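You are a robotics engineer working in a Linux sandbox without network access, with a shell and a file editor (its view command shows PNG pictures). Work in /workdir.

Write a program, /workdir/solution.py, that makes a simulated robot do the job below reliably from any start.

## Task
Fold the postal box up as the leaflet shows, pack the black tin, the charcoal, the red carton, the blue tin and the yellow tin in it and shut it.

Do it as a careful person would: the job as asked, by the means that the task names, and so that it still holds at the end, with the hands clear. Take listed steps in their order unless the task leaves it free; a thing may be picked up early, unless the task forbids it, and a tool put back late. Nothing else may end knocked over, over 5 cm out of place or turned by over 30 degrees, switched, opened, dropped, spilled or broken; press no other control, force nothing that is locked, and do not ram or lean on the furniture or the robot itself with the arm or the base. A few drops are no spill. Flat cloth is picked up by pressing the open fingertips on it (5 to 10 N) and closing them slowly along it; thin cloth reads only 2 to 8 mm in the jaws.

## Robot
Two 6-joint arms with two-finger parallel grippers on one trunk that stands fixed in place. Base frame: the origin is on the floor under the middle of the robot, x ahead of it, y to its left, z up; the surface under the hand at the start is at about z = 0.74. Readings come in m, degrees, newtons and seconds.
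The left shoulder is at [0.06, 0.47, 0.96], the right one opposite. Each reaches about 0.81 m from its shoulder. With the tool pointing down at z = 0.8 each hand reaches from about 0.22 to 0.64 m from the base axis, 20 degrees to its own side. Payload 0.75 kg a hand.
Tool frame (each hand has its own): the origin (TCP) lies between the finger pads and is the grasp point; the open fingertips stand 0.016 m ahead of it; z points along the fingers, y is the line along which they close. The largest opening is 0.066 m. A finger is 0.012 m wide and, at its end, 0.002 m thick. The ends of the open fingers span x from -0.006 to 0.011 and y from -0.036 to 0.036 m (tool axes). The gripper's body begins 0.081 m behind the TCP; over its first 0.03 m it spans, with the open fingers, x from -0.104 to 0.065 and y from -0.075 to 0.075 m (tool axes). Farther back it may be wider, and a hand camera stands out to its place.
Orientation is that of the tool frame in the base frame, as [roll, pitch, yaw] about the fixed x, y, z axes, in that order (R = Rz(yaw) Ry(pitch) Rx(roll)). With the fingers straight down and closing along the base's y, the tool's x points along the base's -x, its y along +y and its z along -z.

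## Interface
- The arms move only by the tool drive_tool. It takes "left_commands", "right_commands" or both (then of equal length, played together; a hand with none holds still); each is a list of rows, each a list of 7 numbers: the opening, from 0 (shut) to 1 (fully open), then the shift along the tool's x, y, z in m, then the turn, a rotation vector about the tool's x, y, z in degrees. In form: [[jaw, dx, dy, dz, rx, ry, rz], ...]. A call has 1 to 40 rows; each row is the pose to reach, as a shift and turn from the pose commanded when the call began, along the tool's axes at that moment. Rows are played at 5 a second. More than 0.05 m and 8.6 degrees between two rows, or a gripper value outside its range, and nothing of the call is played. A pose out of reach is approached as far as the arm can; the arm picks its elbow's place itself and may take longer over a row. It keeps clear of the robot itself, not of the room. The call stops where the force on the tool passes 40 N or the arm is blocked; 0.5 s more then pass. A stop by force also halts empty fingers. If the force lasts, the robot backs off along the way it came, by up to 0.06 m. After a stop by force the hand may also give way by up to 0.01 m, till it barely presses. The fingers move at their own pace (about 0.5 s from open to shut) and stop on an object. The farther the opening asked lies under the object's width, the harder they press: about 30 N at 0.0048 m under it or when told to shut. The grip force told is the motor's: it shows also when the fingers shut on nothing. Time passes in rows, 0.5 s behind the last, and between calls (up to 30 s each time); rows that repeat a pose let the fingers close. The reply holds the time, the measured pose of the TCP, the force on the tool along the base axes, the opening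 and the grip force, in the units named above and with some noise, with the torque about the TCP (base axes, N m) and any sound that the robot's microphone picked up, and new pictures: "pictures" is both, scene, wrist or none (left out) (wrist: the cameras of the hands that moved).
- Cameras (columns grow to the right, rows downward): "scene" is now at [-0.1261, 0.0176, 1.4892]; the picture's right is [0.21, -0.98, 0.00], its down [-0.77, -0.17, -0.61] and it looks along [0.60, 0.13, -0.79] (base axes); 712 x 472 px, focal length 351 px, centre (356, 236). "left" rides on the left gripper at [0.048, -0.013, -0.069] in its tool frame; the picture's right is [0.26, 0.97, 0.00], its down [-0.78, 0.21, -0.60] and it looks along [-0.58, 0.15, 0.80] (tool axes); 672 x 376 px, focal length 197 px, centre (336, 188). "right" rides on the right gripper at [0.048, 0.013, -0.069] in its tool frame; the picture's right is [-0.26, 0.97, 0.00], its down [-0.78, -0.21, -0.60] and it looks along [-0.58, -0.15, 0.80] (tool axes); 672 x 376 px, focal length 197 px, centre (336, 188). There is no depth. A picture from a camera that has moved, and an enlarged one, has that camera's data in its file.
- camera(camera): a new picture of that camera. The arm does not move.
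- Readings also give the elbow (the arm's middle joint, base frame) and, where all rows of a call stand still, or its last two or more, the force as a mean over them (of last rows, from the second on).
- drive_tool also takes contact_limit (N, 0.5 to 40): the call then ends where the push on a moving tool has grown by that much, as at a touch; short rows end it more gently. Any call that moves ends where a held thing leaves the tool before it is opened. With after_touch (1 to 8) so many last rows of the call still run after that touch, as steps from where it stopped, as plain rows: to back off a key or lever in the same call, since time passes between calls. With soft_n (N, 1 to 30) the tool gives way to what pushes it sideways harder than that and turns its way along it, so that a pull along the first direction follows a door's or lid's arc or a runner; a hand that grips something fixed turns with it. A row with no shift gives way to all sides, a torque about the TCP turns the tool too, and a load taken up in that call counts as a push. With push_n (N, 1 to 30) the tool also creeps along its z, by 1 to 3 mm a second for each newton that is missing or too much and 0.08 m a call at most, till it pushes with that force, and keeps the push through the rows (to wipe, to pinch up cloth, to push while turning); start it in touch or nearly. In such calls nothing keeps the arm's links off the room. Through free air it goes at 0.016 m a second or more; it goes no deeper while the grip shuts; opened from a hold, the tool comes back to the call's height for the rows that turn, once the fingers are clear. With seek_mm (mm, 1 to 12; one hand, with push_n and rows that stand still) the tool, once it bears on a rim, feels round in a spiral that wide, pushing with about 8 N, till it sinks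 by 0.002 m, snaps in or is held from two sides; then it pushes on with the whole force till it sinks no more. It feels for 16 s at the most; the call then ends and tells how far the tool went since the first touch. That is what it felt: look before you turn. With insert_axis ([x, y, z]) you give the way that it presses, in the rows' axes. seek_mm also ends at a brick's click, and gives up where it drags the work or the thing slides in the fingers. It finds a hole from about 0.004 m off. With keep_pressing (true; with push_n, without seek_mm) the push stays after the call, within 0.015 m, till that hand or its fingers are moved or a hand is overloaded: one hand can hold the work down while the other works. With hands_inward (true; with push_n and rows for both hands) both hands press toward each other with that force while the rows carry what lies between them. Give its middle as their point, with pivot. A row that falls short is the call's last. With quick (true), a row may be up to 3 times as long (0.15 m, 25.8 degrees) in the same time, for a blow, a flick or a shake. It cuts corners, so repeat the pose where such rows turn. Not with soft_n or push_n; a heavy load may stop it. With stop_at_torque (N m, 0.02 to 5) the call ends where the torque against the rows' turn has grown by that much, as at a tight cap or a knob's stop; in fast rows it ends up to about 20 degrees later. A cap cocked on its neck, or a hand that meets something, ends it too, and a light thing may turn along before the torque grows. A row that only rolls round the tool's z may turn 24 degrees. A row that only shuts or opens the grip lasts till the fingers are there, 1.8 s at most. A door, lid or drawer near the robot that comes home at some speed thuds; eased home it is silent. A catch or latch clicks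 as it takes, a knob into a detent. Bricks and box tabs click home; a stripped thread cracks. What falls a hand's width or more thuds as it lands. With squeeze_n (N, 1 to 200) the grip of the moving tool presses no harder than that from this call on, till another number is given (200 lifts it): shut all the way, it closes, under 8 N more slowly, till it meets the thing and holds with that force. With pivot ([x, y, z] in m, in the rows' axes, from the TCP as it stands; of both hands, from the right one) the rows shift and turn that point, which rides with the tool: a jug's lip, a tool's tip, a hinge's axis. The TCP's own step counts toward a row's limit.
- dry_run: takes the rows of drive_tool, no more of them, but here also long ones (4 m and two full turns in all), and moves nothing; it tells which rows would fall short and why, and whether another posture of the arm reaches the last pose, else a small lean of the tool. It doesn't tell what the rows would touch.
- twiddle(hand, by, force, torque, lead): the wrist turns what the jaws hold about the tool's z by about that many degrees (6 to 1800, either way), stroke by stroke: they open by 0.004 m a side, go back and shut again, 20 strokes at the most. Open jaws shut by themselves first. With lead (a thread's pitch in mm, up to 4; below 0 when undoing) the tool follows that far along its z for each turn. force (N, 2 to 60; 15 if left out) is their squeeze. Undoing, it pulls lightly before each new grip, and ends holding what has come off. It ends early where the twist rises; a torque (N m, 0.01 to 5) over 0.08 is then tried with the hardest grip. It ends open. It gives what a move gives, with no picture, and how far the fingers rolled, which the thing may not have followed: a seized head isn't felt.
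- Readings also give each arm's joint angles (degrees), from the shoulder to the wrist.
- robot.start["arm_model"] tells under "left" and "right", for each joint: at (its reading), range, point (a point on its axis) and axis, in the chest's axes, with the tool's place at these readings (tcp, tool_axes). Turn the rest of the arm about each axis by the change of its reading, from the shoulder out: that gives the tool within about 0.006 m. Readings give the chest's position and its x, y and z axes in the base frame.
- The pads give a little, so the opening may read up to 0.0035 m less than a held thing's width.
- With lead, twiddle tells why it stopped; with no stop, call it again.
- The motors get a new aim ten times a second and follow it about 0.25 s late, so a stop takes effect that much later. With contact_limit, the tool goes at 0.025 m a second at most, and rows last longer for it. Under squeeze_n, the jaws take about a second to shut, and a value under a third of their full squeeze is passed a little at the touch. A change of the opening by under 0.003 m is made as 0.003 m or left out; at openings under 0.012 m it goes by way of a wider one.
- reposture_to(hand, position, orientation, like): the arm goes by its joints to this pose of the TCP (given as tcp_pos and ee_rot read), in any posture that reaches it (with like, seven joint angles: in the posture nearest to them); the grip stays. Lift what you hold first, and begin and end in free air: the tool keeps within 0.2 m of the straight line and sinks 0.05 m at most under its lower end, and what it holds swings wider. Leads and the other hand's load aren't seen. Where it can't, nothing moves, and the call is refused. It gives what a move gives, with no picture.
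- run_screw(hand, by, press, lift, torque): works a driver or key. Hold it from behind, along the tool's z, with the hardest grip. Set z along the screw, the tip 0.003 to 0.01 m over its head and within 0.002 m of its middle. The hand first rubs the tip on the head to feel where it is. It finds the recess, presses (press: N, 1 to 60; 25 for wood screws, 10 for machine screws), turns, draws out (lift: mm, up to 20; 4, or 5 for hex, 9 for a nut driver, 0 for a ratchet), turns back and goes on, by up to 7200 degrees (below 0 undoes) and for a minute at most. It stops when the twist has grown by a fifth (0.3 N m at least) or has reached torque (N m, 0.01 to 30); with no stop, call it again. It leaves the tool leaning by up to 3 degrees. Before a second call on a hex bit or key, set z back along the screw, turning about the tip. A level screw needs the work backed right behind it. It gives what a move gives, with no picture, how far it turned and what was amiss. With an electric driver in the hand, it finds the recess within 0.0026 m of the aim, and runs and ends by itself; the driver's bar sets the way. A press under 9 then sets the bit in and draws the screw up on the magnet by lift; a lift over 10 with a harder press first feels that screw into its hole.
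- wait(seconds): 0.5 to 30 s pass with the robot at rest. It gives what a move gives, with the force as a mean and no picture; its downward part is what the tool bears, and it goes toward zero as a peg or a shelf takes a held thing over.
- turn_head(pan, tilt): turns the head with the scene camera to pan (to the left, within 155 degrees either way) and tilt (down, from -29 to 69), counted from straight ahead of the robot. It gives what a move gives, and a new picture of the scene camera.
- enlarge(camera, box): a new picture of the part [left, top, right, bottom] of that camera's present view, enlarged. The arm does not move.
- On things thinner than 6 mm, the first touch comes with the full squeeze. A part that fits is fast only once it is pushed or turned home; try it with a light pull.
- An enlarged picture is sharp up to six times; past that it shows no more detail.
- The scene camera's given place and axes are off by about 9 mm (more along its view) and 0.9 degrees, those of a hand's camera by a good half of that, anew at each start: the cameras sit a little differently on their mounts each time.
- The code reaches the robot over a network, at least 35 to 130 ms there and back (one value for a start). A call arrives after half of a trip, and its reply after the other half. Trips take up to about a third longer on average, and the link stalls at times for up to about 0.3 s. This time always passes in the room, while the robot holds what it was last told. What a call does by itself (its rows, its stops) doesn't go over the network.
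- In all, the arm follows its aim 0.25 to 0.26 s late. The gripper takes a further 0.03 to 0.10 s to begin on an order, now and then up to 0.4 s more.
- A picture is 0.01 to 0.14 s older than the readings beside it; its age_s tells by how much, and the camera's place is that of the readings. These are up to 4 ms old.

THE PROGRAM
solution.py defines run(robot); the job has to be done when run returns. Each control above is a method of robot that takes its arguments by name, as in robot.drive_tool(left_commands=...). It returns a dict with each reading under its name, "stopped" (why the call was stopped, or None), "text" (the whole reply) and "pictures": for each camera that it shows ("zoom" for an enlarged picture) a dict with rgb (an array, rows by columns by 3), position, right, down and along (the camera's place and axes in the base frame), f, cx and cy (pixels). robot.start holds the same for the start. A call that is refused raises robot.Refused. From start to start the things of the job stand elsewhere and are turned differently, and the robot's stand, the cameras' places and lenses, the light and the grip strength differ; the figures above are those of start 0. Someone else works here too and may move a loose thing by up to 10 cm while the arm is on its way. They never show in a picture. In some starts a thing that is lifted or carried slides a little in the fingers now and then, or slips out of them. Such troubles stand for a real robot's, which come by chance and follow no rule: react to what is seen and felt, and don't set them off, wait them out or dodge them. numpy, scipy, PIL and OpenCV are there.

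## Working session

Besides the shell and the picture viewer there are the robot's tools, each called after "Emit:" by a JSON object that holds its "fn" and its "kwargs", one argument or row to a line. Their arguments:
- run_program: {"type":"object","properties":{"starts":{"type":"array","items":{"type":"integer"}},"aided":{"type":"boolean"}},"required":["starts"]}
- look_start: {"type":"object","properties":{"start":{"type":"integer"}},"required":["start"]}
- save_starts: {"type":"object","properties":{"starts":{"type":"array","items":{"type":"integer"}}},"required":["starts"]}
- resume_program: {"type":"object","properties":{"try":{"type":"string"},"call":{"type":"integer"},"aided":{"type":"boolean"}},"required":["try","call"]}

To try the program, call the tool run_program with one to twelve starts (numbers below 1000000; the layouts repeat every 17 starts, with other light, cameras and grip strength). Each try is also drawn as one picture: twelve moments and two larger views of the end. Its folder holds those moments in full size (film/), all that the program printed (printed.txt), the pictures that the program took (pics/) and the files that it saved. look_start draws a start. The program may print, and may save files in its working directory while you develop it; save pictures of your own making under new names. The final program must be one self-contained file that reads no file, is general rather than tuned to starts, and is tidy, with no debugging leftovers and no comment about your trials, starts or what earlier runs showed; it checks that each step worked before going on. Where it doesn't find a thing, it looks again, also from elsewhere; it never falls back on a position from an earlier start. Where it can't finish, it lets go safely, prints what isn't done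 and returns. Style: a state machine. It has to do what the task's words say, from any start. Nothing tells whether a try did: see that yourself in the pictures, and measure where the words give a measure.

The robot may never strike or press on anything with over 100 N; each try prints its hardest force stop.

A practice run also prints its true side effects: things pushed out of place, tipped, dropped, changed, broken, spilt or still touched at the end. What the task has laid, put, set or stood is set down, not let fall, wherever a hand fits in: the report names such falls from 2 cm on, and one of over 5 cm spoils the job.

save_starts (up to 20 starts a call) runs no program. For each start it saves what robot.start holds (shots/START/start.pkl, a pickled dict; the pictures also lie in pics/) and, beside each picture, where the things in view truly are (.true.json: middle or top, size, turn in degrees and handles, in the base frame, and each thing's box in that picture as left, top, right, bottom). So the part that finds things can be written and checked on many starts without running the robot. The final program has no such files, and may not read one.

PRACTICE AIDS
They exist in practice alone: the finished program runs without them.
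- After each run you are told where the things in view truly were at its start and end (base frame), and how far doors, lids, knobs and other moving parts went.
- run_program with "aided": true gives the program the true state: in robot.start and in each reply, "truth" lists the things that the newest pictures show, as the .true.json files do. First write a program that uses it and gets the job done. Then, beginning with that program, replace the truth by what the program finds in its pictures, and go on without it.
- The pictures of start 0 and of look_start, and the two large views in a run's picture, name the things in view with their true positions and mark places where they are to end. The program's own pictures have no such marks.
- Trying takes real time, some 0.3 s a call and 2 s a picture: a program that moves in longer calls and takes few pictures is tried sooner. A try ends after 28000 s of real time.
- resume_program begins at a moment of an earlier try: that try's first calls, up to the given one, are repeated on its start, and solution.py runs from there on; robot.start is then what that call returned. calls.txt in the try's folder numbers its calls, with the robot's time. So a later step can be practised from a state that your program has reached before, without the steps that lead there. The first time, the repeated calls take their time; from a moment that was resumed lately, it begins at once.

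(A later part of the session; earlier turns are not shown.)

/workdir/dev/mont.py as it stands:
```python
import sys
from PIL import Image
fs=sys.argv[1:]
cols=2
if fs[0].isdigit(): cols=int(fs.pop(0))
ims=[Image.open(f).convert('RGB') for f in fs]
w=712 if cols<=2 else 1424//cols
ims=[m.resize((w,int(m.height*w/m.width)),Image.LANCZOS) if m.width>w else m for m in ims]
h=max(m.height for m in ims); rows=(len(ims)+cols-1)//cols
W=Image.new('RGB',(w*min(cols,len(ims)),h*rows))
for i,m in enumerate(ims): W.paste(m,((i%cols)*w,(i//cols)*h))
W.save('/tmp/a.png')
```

View /tmp/a.png

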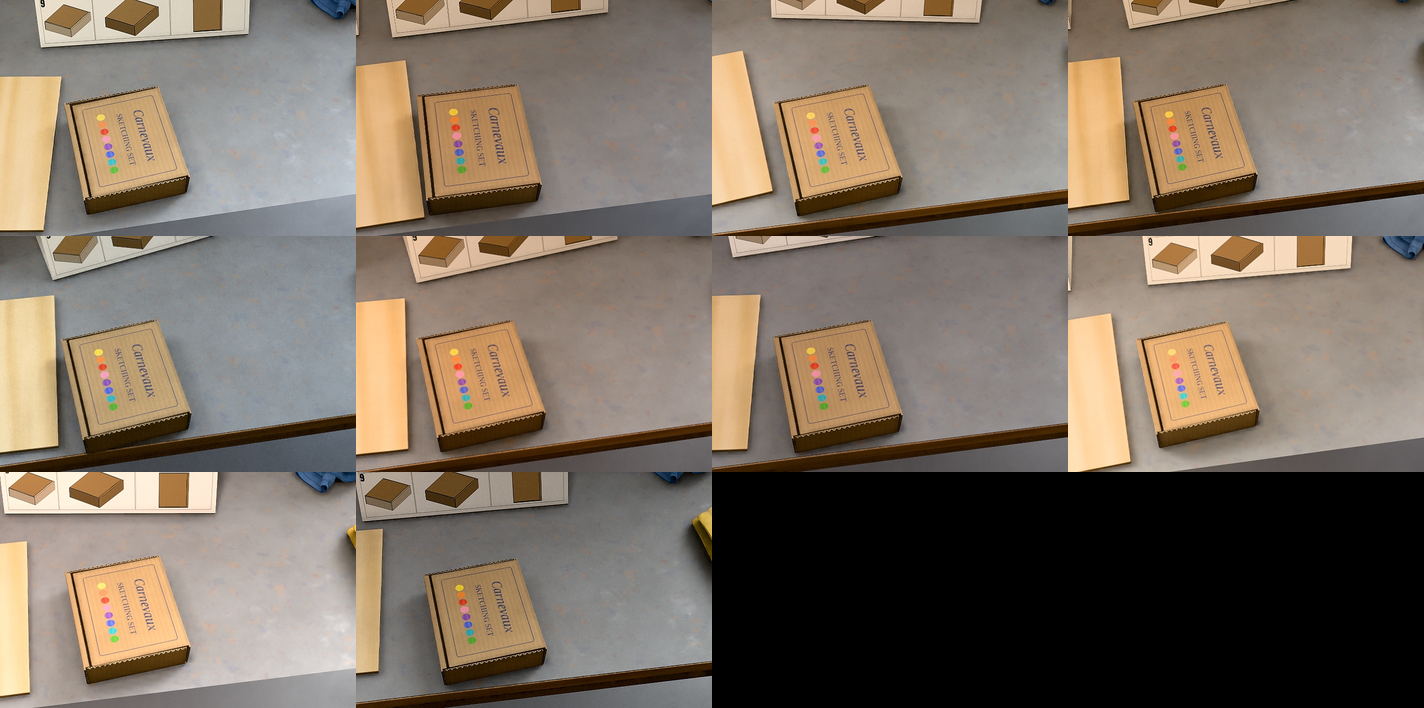

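Emit:
{"fn": "run_program", "kwargs": {
  "starts": [224,225,226,227,228,229,230]
}}

```text
start 224: the program ran to its end; ended at 1099 s after 616 calls; force stops 0; side effects: none; picture: runs/106_start224/film.png
truly, at the start (base frame, m): postal box middle [0.441, -0.194, 0.742], turned -150.0 degrees; black tin middle [0.546, 0.134, 0.758], turned -84.0 degrees; postal box inside top [0.442, -0.195, 0.743], turned -150.0 degrees; charcoal middle [0.471, 0.135, 0.758], turned -91.0 degrees; red carton middle [0.406, 0.135, 0.757], turned -98.0 degrees; blue tin middle [0.342, 0.172, 0.758], turned -91.0 degrees; yellow tin middle [0.311, 0.102, 0.758], turned -91.0 degrees; postal box right front ear middle [0.283, -0.162, 0.742], turned to -0.0 degrees (shut 90.0, open 0.0); postal box front wall middle [0.387, -0.102, 0.742], turned to -0.0 degrees (shut 90.0, open 0.0); postal box wall top middle [0.373, -0.079, 0.742], turned to 0.0 degrees (shut 90.0, open 0.0); postal box inner wall middle [0.36, -0.056, 0.742], turned to 0.0 degrees (shut 90.0, open 0.0); postal box right side middle [0.337, -0.255, 0.742], turned to -0.0 degrees (shut 90.0, open 0.0); order board middle [0.426, 0.135, 0.744], turned -91.0 degrees; postal box left front ear middle [0.49, -0.04, 0.742], turned to -0.0 degrees (shut 90.0, open 0.0); postal box right back ear middle [0.39, -0.345, 0.741], turned to 0.0 degrees (shut 90.0, open 0.0); postal box back wall middle [0.495, -0.285, 0.742], turned to 0.0 degrees (shut 90.0, open 0.0)
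truly, at the end (base frame, m): postal box middle [0.352, -0.049, 0.741], turned -176.0 degrees; black tin middle [0.353, -0.076, 0.753], turned -87.0 degrees; postal box inside top [0.352, -0.051, 0.743], turned -176.0 degrees; charcoal middle [0.412, -0.07, 0.753], turned -87.0 degrees; red carton middle [0.299, -0.078, 0.752], turned -87.0 degrees; blue tin middle [0.36, -0.004, 0.753], turned -91.0 degrees; yellow tin middle [0.303, -0.011, 0.753], turned -87.0 degrees; ledge peg middle [0.334, 0.49, 0.747], turned -90.0 degrees; wing nut middle [0.335, 0.542, 0.749], turned -90.0 degrees; top rail middle [0.35, 0.35, 0.746], turned -90.0 degrees; wing nut middle [0.335, 0.608, 0.749], turned -90.0 degrees; folded yellow painting shirt middle [0.46, -0.625, 0.771], turned -89.0 degrees; folded yellow painting shirt middle [0.47, -0.621, 0.75], turned -91.0 degrees; ledge peg middle [0.334, 0.66, 0.747], turned -90.0 degrees; easel foot middle [0.5, 0.42, 0.766], turned -90.0 degrees; weighted easel sole middle [0.485, 0.575, 0.754], turned -90.0 degrees
truly, parts that move: postal box right front ear turns from 90 (shut) to 0 (open) degrees: -0 at the start, -27.3 to 146.9 on the way, 89.6 at the end; postal box front wall turns from 90 (shut) to 0 (open) degrees: -0 at the start, -1.6 to 90.5 on the way, 89.4 at the end; postal box wall top turns from 90 (shut) to 0 (open) degrees: 0 at the start, -0.3 to 97.6 on the way, 92.7 at the end; postal box inner wall turns from 90 (shut) to 0 (open) degrees: 0 at the start, 0 to 110.8 on the way, 86.5 at the end; postal box right side turns from 90 (shut) to 0 (open) degrees: -0 at the start, -1.1 to 147.6 on the way, 89.8 at the end; postal box left front ear turns from 90 (shut) to 0 (open) degrees: -0 at the start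, -31.2 to 144.4 on the way, 89.6 at the end; postal box right back ear turns from 90 (shut) to 0 (open) degrees: 0 at the start, -27.8 to 154.4 on the way, 89.9 at the end; postal box back wall turns from 90 (shut) to 0 (open) degrees: 0 at the start, -0.9 to 90.5 on the way, 87.4 at the end
setback: the fingers missed the blue tin

start 225: the program ran to its end; ended at 1024 s after 560 calls; force stops 0; side effects: none; picture: runs/106_start225/film.png
truly, at the start (base frame, m): postal box middle [0.424, -0.18, 0.741], turned -170.0 degrees; black tin middle [0.571, 0.11, 0.758], turned -80.0 degrees; postal box inside top [0.424, -0.181, 0.743], turned -170.0 degrees; charcoal middle [0.496, 0.107, 0.758], turned -88.0 degrees; red carton middle [0.431, 0.104, 0.757], turned -94.0 degrees; blue tin middle [0.365, 0.137, 0.758], turned -87.0 degrees; yellow tin middle [0.338, 0.065, 0.758], turned -87.0 degrees; postal box right front ear middle [0.286, -0.095, 0.741], turned to -0.0 degrees (shut 90.0, open 0.0); postal box right side middle [0.305, -0.201, 0.741], turned to 0.0 degrees (shut 90.0, open 0.0); postal box wall top middle [0.4, -0.049, 0.741], turned to -0.0 degrees (shut 90.0, open 0.0); postal box front wall middle [0.405, -0.075, 0.741], turned to -0.0 degrees (shut 90.0, open 0.0); postal box inner wall middle [0.395, -0.022, 0.741], turned to -0.0 degrees (shut 90.0, open 0.0); order board middle [0.451, 0.105, 0.744], turned -87.0 degrees; postal box right back ear middle [0.324, -0.304, 0.741], turned to 0.0 degrees (shut 90.0, open 0.0); picture ledge middle [0.505, 0.272, 0.748], turned 0.0 degrees; top rail middle [0.35, 0.35, 0.746], turned -90.0 degrees
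truly, at the end (base frame, m): postal box middle [0.362, -0.06, 0.741], turned -175.0 degrees; black tin middle [0.362, -0.089, 0.753], turned -86.0 degrees; postal box inside top [0.362, -0.062, 0.743], turned -175.0 degrees; charcoal middle [0.42, -0.079, 0.753], turned -84.0 degrees; red carton middle [0.309, -0.09, 0.752], turned -84.0 degrees; blue tin middle [0.367, -0.018, 0.753], turned -81.0 degrees; yellow tin middle [0.313, -0.023, 0.753], turned -82.0 degrees; ledge peg middle [0.333, 0.49, 0.747], turned -90.0 degrees; wing nut middle [0.335, 0.542, 0.749], turned -90.0 degrees; top rail middle [0.35, 0.35, 0.746], turned -90.0 degrees; folded yellow painting shirt middle [0.46, -0.625, 0.771], turned -89.0 degrees; wing nut middle [0.335, 0.608, 0.749], turned -90.0 degrees; folded yellow painting shirt middle [0.47, -0.62, 0.75], turned -91.0 degrees; easel foot middle [0.5, 0.42, 0.766], turned -90.0 degrees; ledge peg middle [0.333, 0.66, 0.747], turned -90.0 degrees; easel upright middle [0.505, 0.363, 0.749], turned -90.0 degrees
truly, parts that move: postal box right front ear turns from 90 (shut) to 0 (open) degrees: -0 at the start, -31.2 to 146.3 on the way, 89.6 at the end; postal box right side turns from 90 (shut) to 0 (open) degrees: 0 at the start, -0.7 to 149.2 on the way, 89.8 at the end; postal box wall top turns from 90 (shut) to 0 (open) degrees: -0 at the start, -0.3 to 97.4 on the way, 93.7 at the end; postal box front wall turns from 90 (shut) to 0 (open) degrees: -0 at the start, -2 to 90.5 on the way, 89.4 at the end; postal box inner wall turns from 90 (shut) to 0 (open) degrees: -0 at the start, -0 to 109.8 on the way, 85.5 at the end; postal box right back ear turns from 90 (shut) to 0 (open) degrees: 0 at the start, -32.8 to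 153.7 on the way, 89.5 at the end; postal box right lid wing turns from 90 (shut) to 0 (open) degrees: 0 at the start, 0 to 150.3 on the way, 88.8 at the end; postal box lid flap turns from 90 (shut) to 0 (open) degrees: 0 at the start, -18.4 to 117.1 on the way, 85.8 at the end

start 226: the program ran to its end; ended at 812 s after 442 calls; force stops 0; side effects: none; picture: runs/106_start226/film.png
truly, at the start (base frame, m): postal box middle [0.385, -0.185, 0.741], turned 172.0 degrees; black tin middle [0.53, 0.088, 0.758], turned -81.0 degrees; postal box inside top [0.385, -0.186, 0.743], turned 172.0 degrees; charcoal middle [0.455, 0.085, 0.758], turned -88.0 degrees; red carton middle [0.39, 0.083, 0.757], turned -95.0 degrees; blue tin middle [0.323, 0.116, 0.758], turned -88.0 degrees; yellow tin middle [0.296, 0.045, 0.758], turned -88.0 degrees; picture ledge middle [0.455, 0.222, 0.748], turned 0.0 degrees; postal box back wall middle [0.371, -0.289, 0.741], turned to -0.0 degrees (shut 90.0, open 0.0); postal box right side middle [0.265, -0.169, 0.741], turned to 0.0 degrees (shut 90.0, open 0.0); postal box front wall middle [0.399, -0.08, 0.741], turned to -0.0 degrees (shut 90.0, open 0.0); order board middle [0.41, 0.083, 0.744], turned -88.0 degrees; top rail middle [0.3, 0.3, 0.746], turned -90.0 degrees; postal box left side middle [0.505, -0.201, 0.741], turned to 0.0 degrees (shut 90.0, open 0.0); easel upright middle [0.455, 0.313, 0.749], turned -90.0 degrees; postal box wall top middle [0.403, -0.053, 0.741], turned to -0.0 degrees (shut 90.0, open 0.0)
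truly, at the end (base frame, m): postal box middle [0.412, -0.103, 0.742], turned 179.0 degrees; black tin middle [0.53, 0.088, 0.758], turned -81.0 degrees; postal box inside top [0.412, -0.104, 0.743], turned 179.0 degrees; charcoal middle [0.455, 0.085, 0.758], turned -88.0 degrees; red carton middle [0.39, 0.083, 0.757], turned -95.0 degrees; blue tin middle [0.323, 0.116, 0.758], turned -88.0 degrees; yellow tin middle [0.296, 0.045, 0.758], turned -88.0 degrees; ledge peg middle [0.283, 0.44, 0.747], turned -90.0 degrees; wing nut middle [0.285, 0.492, 0.749], turned -90.0 degrees; wing nut middle [0.285, 0.558, 0.749], turned -90.0 degrees; folded yellow painting shirt middle [0.41, -0.675, 0.771], turned -89.0 degrees; folded yellow painting shirt middle [0.42, -0.67, 0.75], turned -91.0 degrees; weighted easel sole middle [0.435, 0.525, 0.754], turned -90.0 degrees; ledge peg middle [0.283, 0.61, 0.747], turned -90.0 degrees; top rail middle [0.3, 0.3, 0.746], turned -90.0 degrees; easel foot middle [0.45, 0.37, 0.766], turned -90.0 degrees
truly, parts that move: postal box back wall turns from 90 (shut) to 0 (open) degrees: -0 at the start, -1.1 to 1.1 on the way, -0 at the end; postal box right side turns from 90 (shut) to 0 (open) degrees: 0 at the start, -0.7 to 150.5 on the way, 89.8 at the end; postal box front wall turns from 90 (shut) to 0 (open) degrees: -0 at the start, -1.1 to 90.5 on the way, 89.4 at the end; postal box left side turns from 90 (shut) to 0 (open) degrees: 0 at the start, -1 to 150 on the way, 90.2 at the end; postal box wall top turns from 90 (shut) to 0 (open) degrees: -0 at the start, -0.3 to 96.9 on the way, 82.9 at the end; postal box lid flap turns from 90 (shut) to 0 (open) degrees: 0 at the start, 0 to 0 on the way, 0 at the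 end; postal box lid turns from 90 (shut) to 0 (open) degrees: 0 at the start, -0.1 to 0.2 on the way, -0 at the end; postal box right lid wing turns from 90 (shut) to 0 (open) degrees: 0 at the start, 0 to 1.4 on the way, 1.1 at the end
not done: folding the box up, packing the black tin, packing the charcoal, packing the red carton, packing the blue tin, packing the yellow tin, shutting the lid

start 227: the program ran to its end; ended at 1084 s after 587 calls; force stops 0; side effects: none; picture: runs/106_start227/film.png
truly, at the start (base frame, m): postal box middle [0.453, -0.114, 0.741], turned -178.0 degrees; black tin middle [0.543, 0.149, 0.758], turned -82.0 degrees; postal box inside top [0.453, -0.115, 0.743], turned -178.0 degrees; charcoal middle [0.468, 0.147, 0.758], turned -89.0 degrees; red carton middle [0.403, 0.146, 0.757], turned -96.0 degrees; blue tin middle [0.338, 0.181, 0.758], turned -89.0 degrees; yellow tin middle [0.309, 0.11, 0.758], turned -89.0 degrees; order board middle [0.423, 0.146, 0.744], turned -89.0 degrees; picture ledge middle [0.505, 0.272, 0.748], turned 0.0 degrees; top rail middle [0.35, 0.35, 0.746], turned -90.0 degrees; easel upright middle [0.505, 0.363, 0.749], turned -90.0 degrees; postal box inner wall middle [0.446, 0.046, 0.741], turned to 0.0 degrees (shut 90.0, open 0.0); postal box right side middle [0.332, -0.119, 0.741], turned to 0.0 degrees (shut 90.0, open 0.0); postal box right front ear middle [0.328, -0.011, 0.741], turned to -0.0 degrees (shut 90.0, open 0.0); postal box wall top middle [0.447, 0.019, 0.741], turned to -0.0 degrees (shut 90.0, open 0.0); easel foot middle [0.5, 0.42, 0.766], turned -90.0 degrees
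truly, at the end (base frame, m): postal box middle [0.352, -0.036, 0.741], turned -174.0 degrees; black tin middle [0.355, -0.064, 0.753], turned -85.0 degrees; postal box inside top [0.352, -0.038, 0.743], turned -174.0 degrees; charcoal middle [0.412, -0.051, 0.753], turned -84.0 degrees; red carton middle [0.302, -0.068, 0.752], turned -84.0 degrees; blue tin middle [0.357, 0.007, 0.753], turned -83.0 degrees; yellow tin middle [0.303, 0.0, 0.753], turned -83.0 degrees; ledge peg middle [0.333, 0.49, 0.747], turned -90.0 degrees; wing nut middle [0.335, 0.542, 0.749], turned -90.0 degrees; top rail middle [0.35, 0.35, 0.746], turned -90.0 degrees; folded yellow painting shirt middle [0.46, -0.625, 0.771], turned -89.0 degrees; wing nut middle [0.335, 0.608, 0.749], turned -90.0 degrees; folded yellow painting shirt middle [0.47, -0.62, 0.75], turned -91.0 degrees; ledge peg middle [0.333, 0.66, 0.747], turned -90.0 degrees; easel foot middle [0.5, 0.42, 0.766], turned -90.0 degrees; weighted easel sole middle [0.485, 0.575, 0.754], turned -90.0 degrees
truly, parts that move: postal box inner wall turns from 90 (shut) to 0 (open) degrees: 0 at the start, 0 to 110 on the way, 85.1 at the end; postal box right side turns from 90 (shut) to 0 (open) degrees: 0 at the start, -0.7 to 150.5 on the way, 89.8 at the end; postal box right front ear turns from 90 (shut) to 0 (open) degrees: -0 at the start, -36.6 to 147 on the way, 89.6 at the end; postal box wall top turns from 90 (shut) to 0 (open) degrees: -0 at the start, -0.3 to 97 on the way, 94 at the end; postal box lid flap turns from 90 (shut) to 0 (open) degrees: 0 at the start, -18.1 to 118.4 on the way, 86.7 at the end; postal box left back ear turns from 90 (shut) to 0 (open) degrees: 0 at the start, -36.2 to 153.7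 on the way, 89.4 at the end; postal box back wall turns from 90 (shut) to 0 (open) degrees: -0 at the start, -0.9 to 90.5 on the way, 87.4 at the end; postal box left lid wing turns from 90 (shut) to 0 (open) degrees: 0 at the start, -0.4 to 154.7 on the way, 91.5 at the end
setback: the fingers missed the charcoal

start 228: the program ran to its end; ended at 1005 s after 553 calls; force stops 0; side effects: none; picture: runs/106_start228/film.png
truly, at the start (base frame, m): postal box middle [0.452, -0.181, 0.741], turned 162.0 degrees; black tin middle [0.55, 0.144, 0.758], turned -78.0 degrees; postal box inside top [0.451, -0.182, 0.743], turned 162.0 degrees; charcoal middle [0.475, 0.138, 0.758], turned -86.0 degrees; red carton middle [0.41, 0.132, 0.757], turned -92.0 degrees; blue tin middle [0.343, 0.162, 0.758], turned -85.0 degrees; yellow tin middle [0.319, 0.09, 0.758], turned -85.0 degrees; postal box right side middle [0.337, -0.143, 0.741], turned to 0.0 degrees (shut 90.0, open 0.0); postal box right back ear middle [0.305, -0.244, 0.741], turned to 0.0 degrees (shut 90.0, open 0.0); order board middle [0.43, 0.134, 0.744], turned -85.0 degrees; postal box right front ear middle [0.37, -0.041, 0.741], turned to -0.0 degrees (shut 90.0, open 0.0); postal box back wall middle [0.419, -0.281, 0.741], turned to -0.0 degrees (shut 90.0, open 0.0); postal box front wall middle [0.484, -0.08, 0.741], turned to -0.0 degrees (shut 90.0, open 0.0); postal box right lid wing middle [0.282, -0.346, 0.741], turned to 0.0 degrees (shut 90.0, open 0.0); postal box wall top middle [0.493, -0.054, 0.741], turned to -0.0 degrees (shut 90.0, open 0.0); top rail middle [0.35, 0.35, 0.746], turned -90.0 degrees
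truly, at the end (base frame, m): postal box middle [0.362, -0.047, 0.741], turned -174.0 degrees; black tin middle [0.364, -0.074, 0.753], turned -85.0 degrees; postal box inside top [0.362, -0.048, 0.743], turned -174.0 degrees; charcoal middle [0.421, -0.063, 0.753], turned -85.0 degrees; red carton middle [0.312, -0.078, 0.752], turned -84.0 degrees; blue tin middle [0.368, -0.002, 0.753], turned -78.0 degrees; yellow tin middle [0.311, -0.008, 0.753], turned -78.0 degrees; ledge peg middle [0.333, 0.49, 0.747], turned -90.0 degrees; wing nut middle [0.335, 0.542, 0.749], turned -90.0 degrees; top rail middle [0.35, 0.35, 0.746], turned -90.0 degrees; wing nut middle [0.335, 0.608, 0.749], turned -90.0 degrees; folded yellow painting shirt middle [0.46, -0.626, 0.771], turned -88.0 degrees; folded yellow painting shirt middle [0.47, -0.621, 0.75], turned -91.0 degrees; easel foot middle [0.5, 0.42, 0.766], turned -90.0 degrees; ledge peg middle [0.333, 0.66, 0.747], turned -90.0 degrees; easel upright middle [0.505, 0.363, 0.749], turned -90.0 degrees
truly, parts that move: postal box right side turns from 90 (shut) to 0 (open) degrees: 0 at the start, -0.8 to 152.3 on the way, 90.4 at the end; postal box right back ear turns from 90 (shut) to 0 (open) degrees: 0 at the start, -43.6 to 152.6 on the way, 89.6 at the end; postal box right front ear turns from 90 (shut) to 0 (open) degrees: -0 at the start, -42.7 to 147.1 on the way, 89.6 at the end; postal box back wall turns from 90 (shut) to 0 (open) degrees: -0 at the start, -1.2 to 90.5 on the way, 87.4 at the end; postal box front wall turns from 90 (shut) to 0 (open) degrees: -0 at the start, -2.4 to 90.5 on the way, 89.4 at the end; postal box right lid wing turns from 90 (shut) to 0 (open) degrees: 0 at the start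, 0 to 150.1 on the way, 88.7 at the end; postal box wall top turns from 90 (shut) to 0 (open) degrees: -0 at the start, -0.3 to 97 on the way, 93.7 at the end; postal box lid flap turns from 90 (shut) to 0 (open) degrees: 0 at the start, -19.2 to 117.7 on the way, 86.6 at the end

start 229: the program ran to its end; ended at 1071 s after 587 calls; force stops 0; side effects: none; picture: runs/106_start229/film.png
truly, at the start (base frame, m): postal box middle [0.499, -0.282, 0.741], turned -158.0 degrees; black tin middle [0.599, 0.057, 0.758], turned -83.0 degrees; postal box inside top [0.499, -0.284, 0.743], turned -158.0 degrees; charcoal middle [0.524, 0.057, 0.758], turned -91.0 degrees; red carton middle [0.459, 0.058, 0.757], turned -97.0 degrees; blue tin middle [0.394, 0.094, 0.758], turned -90.0 degrees; yellow tin middle [0.364, 0.024, 0.758], turned -90.0 degrees; mast knob middle [0.357, 0.715, 0.748], turned -90.0 degrees; picture clamp middle [0.388, 0.633, 0.749], turned -90.0 degrees; ledge peg middle [0.384, 0.56, 0.747], turned -90.0 degrees; wing nut middle [0.385, 0.508, 0.749], turned -90.0 degrees; easel mast middle [0.539, 0.733, 0.752], turned -180.0 degrees; easel foot middle [0.55, 0.63, 0.766], turned -90.0 degrees; easel upright middle [0.556, 0.687, 0.749], turned -90.0 degrees; postal box right front ear middle [0.347, -0.228, 0.741], turned to -0.0 degrees (shut 90.0, open 0.0); postal box right side middle [0.387, -0.327, 0.741], turned to 0.0 degrees (shut 90.0, open 0.0)
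truly, at the end (base frame, m): postal box middle [0.393, -0.101, 0.741], turned -179.0 degrees; black tin middle [0.391, -0.13, 0.753], turned -90.0 degrees; postal box inside top [0.393, -0.103, 0.743], turned -179.0 degrees; charcoal middle [0.448, -0.126, 0.753], turned -90.0 degrees; red carton middle [0.336, -0.132, 0.752], turned -89.0 degrees; blue tin middle [0.399, -0.059, 0.753], turned -89.0 degrees; yellow tin middle [0.344, -0.061, 0.753], turned -90.0 degrees; wing nut middle [0.385, 0.442, 0.749], turned -90.0 degrees; wing nut middle [0.385, 0.508, 0.749], turned -90.0 degrees; ledge peg middle [0.384, 0.39, 0.747], turned -90.0 degrees; ledge peg middle [0.384, 0.56, 0.747], turned -90.0 degrees; picture clamp middle [0.388, 0.633, 0.749], turned -90.0 degrees; top rail middle [0.4, 0.25, 0.746], turned -90.0 degrees; weighted easel sole middle [0.535, 0.475, 0.754], turned -90.0 degrees; folded yellow painting shirt middle [0.51, -0.725, 0.771], turned -89.0 degrees; mast knob middle [0.357, 0.715, 0.748], turned -90.0 degrees
truly, parts that move: postal box right front ear turns from 90 (shut) to 0 (open) degrees: -0 at the start, -25.5 to 147 on the way, 89.6 at the end; postal box right side turns from 90 (shut) to 0 (open) degrees: 0 at the start, -0.9 to 147 on the way, 89.7 at the end; postal box right lid wing turns from 90 (shut) to 0 (open) degrees: 0 at the start, -0.6 to 149.6 on the way, 87.9 at the end; postal box right back ear turns from 90 (shut) to 0 (open) degrees: 0 at the start, -27 to 154 on the way, 90.1 at the end; postal box left back ear turns from 90 (shut) to 0 (open) degrees: 0 at the start, -35.4 to 152 on the way, 89.4 at the end; postal box back wall turns from 90 (shut) to 0 (open) degrees: -0 at the start, -0.9 to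 90.5 on the way, 87.3 at the end; postal box left lid wing turns from 90 (shut) to 0 (open) degrees: 0 at the start, 0 to 151.2 on the way, 89.4 at the end; postal box lid turns from 90 (shut) to 0 (open) degrees: 0 at the start, -0.5 to 93.8 on the way, 92.4 at the end
setback: the fingers missed the charcoal

start 230: the program ran to its end; ended at 1037 s after 571 calls; force stops 0; side effects: none; picture: runs/106_start230/film.png
truly, at the start (base frame, m): postal box middle [0.359, -0.234, 0.741], turned 161.0 degrees; black tin middle [0.529, 0.054, 0.758], turned -78.0 degrees; postal box inside top [0.358, -0.236, 0.743], turned 161.0 degrees; charcoal middle [0.454, 0.047, 0.758], turned -86.0 degrees; red carton middle [0.389, 0.041, 0.757], turned -92.0 degrees; blue tin middle [0.321, 0.072, 0.758], turned -85.0 degrees; yellow tin middle [0.298, -0.001, 0.758], turned -85.0 degrees; order board middle [0.409, 0.043, 0.744], turned -85.0 degrees; picture ledge middle [0.455, 0.172, 0.748], turned 0.0 degrees; postal box inner wall middle [0.411, -0.083, 0.741], turned to -0.0 degrees (shut 90.0, open 0.0); top rail middle [0.3, 0.25, 0.746], turned -90.0 degrees; postal box right front ear middle [0.28, -0.093, 0.741], turned to -0.0 degrees (shut 90.0, open 0.0); postal box wall top middle [0.402, -0.109, 0.741], turned to -0.0 degrees (shut 90.0, open 0.0); easel upright middle [0.455, 0.263, 0.749], turned -90.0 degrees; postal box front wall middle [0.393, -0.134, 0.741], turned to -0.0 degrees (shut 90.0, open 0.0); postal box back wall middle [0.324, -0.334, 0.741], turned to -0.0 degrees (shut 90.0, open 0.0)
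truly, at the end (base frame, m): postal box middle [0.366, -0.113, 0.741], turned -174.0 degrees; black tin middle [0.369, -0.14, 0.753], turned -84.0 degrees; postal box inside top [0.367, -0.115, 0.743], turned -174.0 degrees; charcoal middle [0.428, -0.128, 0.753], turned -84.0 degrees; red carton middle [0.314, -0.143, 0.752], turned -84.0 degrees; blue tin middle [0.369, -0.068, 0.753], turned -76.0 degrees; yellow tin middle [0.313, -0.076, 0.753], turned -79.0 degrees; wing nut middle [0.285, 0.442, 0.749], turned -90.0 degrees; wing nut middle [0.285, 0.508, 0.749], turned -90.0 degrees; ledge peg middle [0.283, 0.39, 0.747], turned -90.0 degrees; ledge peg middle [0.283, 0.56, 0.747], turned -90.0 degrees; weighted easel sole middle [0.435, 0.475, 0.754], turned -90.0 degrees; folded yellow painting shirt middle [0.41, -0.725, 0.771], turned -89.0 degrees; picture clamp middle [0.288, 0.633, 0.749], turned -90.0 degrees; easel foot middle [0.45, 0.32, 0.766], turned -90.0 degrees; folded yellow painting shirt middle [0.42, -0.72, 0.75], turned -91.0 degrees
truly, parts that move: postal box inner wall turns from 90 (shut) to 0 (open) degrees: -0 at the start, -0 to 109.8 on the way, 86.2 at the end; postal box right front ear turns from 90 (shut) to 0 (open) degrees: -0 at the start, -34.8 to 146.2 on the way, 89.6 at the end; postal box wall top turns from 90 (shut) to 0 (open) degrees: -0 at the start, -0.3 to 97.7 on the way, 93 at the end; postal box front wall turns from 90 (shut) to 0 (open) degrees: -0 at the start, -3.1 to 90.5 on the way, 89.4 at the end; postal box back wall turns from 90 (shut) to 0 (open) degrees: -0 at the start, -0.8 to 90.5 on the way, 87.4 at the end; postal box lid flap turns from 90 (shut) to 0 (open) degrees: 0 at the start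, -20.4 to 117.8 on the way, 86.1 at the end; postal box lid turns from 90 (shut) to 0 (open) degrees: -0 at the start, -0.5 to 93.7 on the way, 93.6 at the end; postal box left lid wing turns from 90 (shut) to 0 (open) degrees: 0 at the start, -0.3 to 148.9 on the way, 88 at the end
```

```bash
cd /workdir; awk '$1>268 {printf "%s:%s:%s ", $1,$2,substr($4,1,3)}' runs/106_start226/calls.txt | fold -w 250; echo; cat src/h_front.py | sed -n 60,196p; python3 dev/mont.py 4 $(ls runs/106_start226/pics/*.png | sort -V | tail -12)
```

```text
269:490.6:rep 270:492.8:rep 271:492.9:enl 272:495.6:rep 273:497.6:dri 274:499.0:dri 275:501.2:dri 276:502.0:dri 277:503.2:dri 278:504.4:dri 279:506.7:rep 280:506.8:enl 281:509.0:rep 282:510.8:dri 283:512.0:dri 284:513.2:dri 285:514.4:dri 286:515.5:dr
i 287:518.4:rep 288:520.2:dri 289:521.6:dri 290:527.8:dri 291:535.4:wai 292:538.0:dri 293:539.2:dri 294:540.6:dri 295:541.4:dri 296:542.7:dri 297:545.1:rep 298:547.0:rep 299:547.1:enl 300:550.2:rep 301:552.5:rep 302:554.6:dri 303:556.0:dri 304:557.6:
dri 305:560.1:dri 306:562.3:dri 307:568.8:dri 308:574.3:wai 309:577.8:dri 310:578.6:dri 311:579.8:dri 312:581.0:dri 313:583.4:rep 314:585.3:rep 315:585.4:enl 316:589.3:rep 317:591.3:dri 318:592.7:dri 319:595.2:dri 320:596.0:dri 321:597.2:dri 322:598.
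4:dri 323:600.8:rep 324:601.0:enl 325:603.2:rep 326:605.2:dri 327:606.7:dri 328:607.7:dri 329:610.0:rep 330:611.6:dri 331:616.8:dri 332:618.8:dri 333:620.2:dri 334:621.6:dri 335:625.6:dri 336:626.9:dri 337:628.6:dri 338:629.4:rep 339:630.9:dri 340:63
4.9:dri 341:638.8:dri 342:639.6:dri 343:640.8:dri 344:642.2:dri 345:643.0:dri 346:644.2:dri 347:645.5:dri 348:647.4:rep 349:650.2:rep 350:650.3:enl 351:651.0:cam 352:651.3:enl 353:653.9:rep 354:655.9:dri 355:657.3:dri 356:658.6:dri 357:660.9:rep 358:
662.5:dri 359:669.5:dri 360:671.6:dri 361:673.0:dri 362:674.4:dri 363:678.2:dri 364:679.4:dri 365:680.7:dri 366:681.9:dri 367:682.7:dri 368:685.1:dri 369:686.3:dri 370:688.3:rep 371:691.0:rep 372:691.1:enl 373:691.8:cam 374:692.0:enl 375:694.7:rep 37
6:696.7:dri 377:698.1:dri 378:699.1:dri 379:701.5:rep 380:703.1:dri 381:710.1:dri 382:712.1:dri 383:713.5:dri 384:715.0:dri 385:718.8:dri 386:719.6:dri 387:720.8:dri 388:722.2:dri 389:723.0:dri 390:724.2:dri 391:725.4:dri 392:727.4:rep 393:730.1:rep 
394:730.2:enl 395:731.0:cam 396:731.3:enl 397:734.0:rep 398:736.0:dri 399:737.4:dri 400:738.4:dri 401:740.8:rep 402:742.4:dri 403:749.2:dri 404:751.2:dri 405:752.6:dri 406:754.0:dri 407:757.9:dri 408:758.7:dri 409:759.9:dri 410:761.1:dri 411:761.9:dr
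i 412:763.1:dri 413:764.3:dri 414:766.3:rep 415:769.0:rep 416:769.1:enl 417:769.9:cam 418:770.2:enl 419:772.9:rep 420:774.9:dri 421:776.3:dri 422:777.3:dri 423:779.7:rep 424:781.3:dri 425:788.4:dri 426:790.4:dri 427:791.9:dri 428:793.3:dri 429:797.1:
dri 430:798.0:dri 431:799.2:dri 432:800.8:dri 433:801.6:dri 434:802.8:dri 435:804.1:dri 436:806.0:rep 437:808.7:rep 438:808.9:enl 439:809.6:cam 440:809.9:enl 441:811.5:rep 442:812.3:rep 
    """The front fingertip pushes the strip over and down; the other finger closes in on the wall from outside."""
    start, _ = on_strip(box, x, 0.033, box['front'], box['top'], box['inner'], 0)
    ways = [tip_way(start - 0.022 * box.y + h * Z, tool_axes(box.y, 10, pitch), OPEN, 1) for h in (0.05, 0)]
    hooked = box['top'] + box['inner'] > 85
    for stage in TUCK:
        spot, push = on_strip(box, x, 0.033, *stage)
        lean = np.interp(stage[2], (38, 88), (10, -2))
        gap = (spot - box(0, -HALF_Y - CARD / 2)) @ box.y / cos(lean)
        opening = gap if hooked else min(OPEN, gap + np.interp(stage[2], (10, 13, 24, 38), (0.03, 0.02, 0.006, 0)))
        pinching = np.interp(stage[2], (22, 60), (0, 1))
        ways.append(tip_way(spot, tool_axes(box.y, lean, pitch), opening, 1, push - pinching * (push @ box.y) * box.y,
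                            opening - 0.003 * pinching))
    if hooked:
        ways[:5] = righting_ways(box, x, pitch)
    return ways + [rolled(ways[-1], box, ROLL_DOWN, 8)]


def rolled(way, box, angle, force=0, ask=0.0):
    """The fingers rolled about the wall that they hold; over 0 this lifts the inner one."""
    return tip_way(way.p + way.R @ TIP, turn(box.x, angle) @ way.R, 0, force=-force * Z, ask=ask)


def plan_pair(rig, box, ways_for, options, holds, places):
    """The left hand's waypoints and flip, and how the right one holds the box at each of these places meanwhile."""
    left, right = rig.left, rig.right

    def held(hold):
        return [hold_way(box, *hold, force=12), hold_way(box, *hold, rise=0.065), *[hold_way(b, *hold) for b in places]]

    holds = [hold for hold in holds if right.can(held(hold), NOBODY)]
    for option in options if holds else ():
        ways = ways_for(box, *option)
        for flip in FLIPS:
            if left.strain(ways[::2], flip, NOBODY) <= 0:
                beside = left.body_along(ways[::2], flip)
                for hold in holds:
                    if right.can(held(hold), beside):
                        return ways, flip, hold, beside
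    raise Setback('the front wall is out of reach')


def plan_sweep(rig, box):
    keep_off_plate(hoisted(box))
    return plan_pair(rig, box, sweep_ways, itertools.product((0.065, 0.045), (22, 10, 34)), HOLDS, [hoisted(box)])


def plan_tuck(rig, box):
    return plan_pair(rig, box, tuck_ways, itertools.product((0.015, -0.015, 0.035), (10, 20, 30, 38)),
                     [*HOLDS, (FAR, 0.03, 15)], [])


def sweep_front(rig, ways, flip, hold, beside):
    left, right, box = rig.left, rig.right, rig.box
    entry, sweep, back = ways[:3], ways[3:3 + len(SWEEP)], ways[3 + len(SWEEP):]
    left.jump(entry[0], flip=flip)
    take_side(right, box, *hold, beside=beside)
    right.move(*[hold_way(hoisted(box, k), *hold) for k in steps(0, 1, 0.2)])
    left.move(*entry, entry[-1], step=0.015)
    show(left, 'under')
    right.move(*[hold_way(hoisted(box, k), *hold, force=12 * (1 - k)) for k in steps(1, 0, 0.125)])
    left.move(*sweep, step=0.006)
    rig.call('wait', seconds=5)
    show(left, 'over')
    left.move(*back, step=0.012)
    show(left, 'back')
    leave_side(right)


def squeeze_wall(arm, box):
    """Close on the double wall. Rolling one way lifts the tabs over the floor, rolling back sinks them.

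    The sloping inner wall drives the fingers up, so they go down again before each new grip.
    """
    R, level, sinkings = arm.way.R, (arm.way.p + arm.way.R @ TIP)[2], 0
    for again in range(10):
        rise, roll = arm.tip()[2] - level, ROLL_UP if sinkings else 0
        if again or rise > 0.007:
            way = tip_way(arm.tip() - max(0, rise - 0.002) * Z, R, 0)
            arm.grip(arm.opening + 0.005)
            arm.move(*[rolled(way, box, roll, ask=arm.way.opening)] * 2, step=0.004, twist=3)
            show(arm, 'again')
        arm.grip(0, 4)
        way = tip_way(arm.tip(), R, 0)
        if arm.opening > DOUBLE_WALL + 0.0012:
            arm.move(*[rolled(way, box, a) for a in (*steps(roll, ROLL_UP, 1.5), *[ROLL_UP] * 12)])
            show(arm, 'rolled up')
        if arm.opening < DOUBLE_WALL - 0.003:
            break
        if arm.opening <= DOUBLE_WALL + 0.0012:
            arm.move(*[rolled(way, box, a, 8) for a in (*steps(ROLL_UP, ROLL_DOWN, 1.5), *[ROLL_DOWN] * 6)])
            show(arm, 'rolled down')
            arm.move(arm.way._replace(wrench=NO_WRENCH))
            sinkings += 1
            if arm.rig.clicks or sinkings == 3:
                return
    raise Setback('the tabs did not go into their slots')


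def tuck_front(rig, ways, flip, hold, beside):
    left, right, box = rig.left, rig.right, rig.box
    take_side(right, box, *hold, beside=beside)
    right.move(hold_way(box, *hold, force=6), hold_way(box, *hold, force=12))
    left.jump(ways[0], flip=flip)
    left.move(*ways[:2], step=0.015)
    left.move(*ways[2:6], step=0.005)
    show(left, 'over')
    left.move(*ways[6:9], step=0.003)
    show(left, 'half')
    left.move(*ways[9:-1], step=0.003)
    show(left, 'down')
    squeeze_wall(left, box)
    left.grip(0.022)
    left.shift(0.08 * Z)
    leave_side(right)


def seat_ways(box, heading, force):
    """The flat back of the lower finger on top of the wall."""
    R = tool_axes(turn(Z, heading) @ box.y, 52)
    return [tip_way(box(0.015, -0.062, 0.0504 + rise), R, OPEN, -1, push * unit(0.25 * box.y - Z))
            for rise, push in ((0.04, 0), (0.004, 0), (0, force / 3), (0, force / 1.5), (0, force))]


def plan_seat(rig, box):
    """Tabs that have not clicked yet need the harder push."""
    force = 20 if rig.clicks else 27
    return rig.left.first_that_fits(list, [seat_ways(box, heading, force) for heading in (10, 20, 0)]),


def seat_front(rig, ways):
    arm = rig.left
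    arm.jump(ways[0], ways)
    show(arm, 'before')
    arm.move(*ways, *ways[-1:] * 12, step=0.015)
    show(arm, 'seated')
    arm.move(*ways[::-1], step=0.015)
    show(arm, 'after')
```

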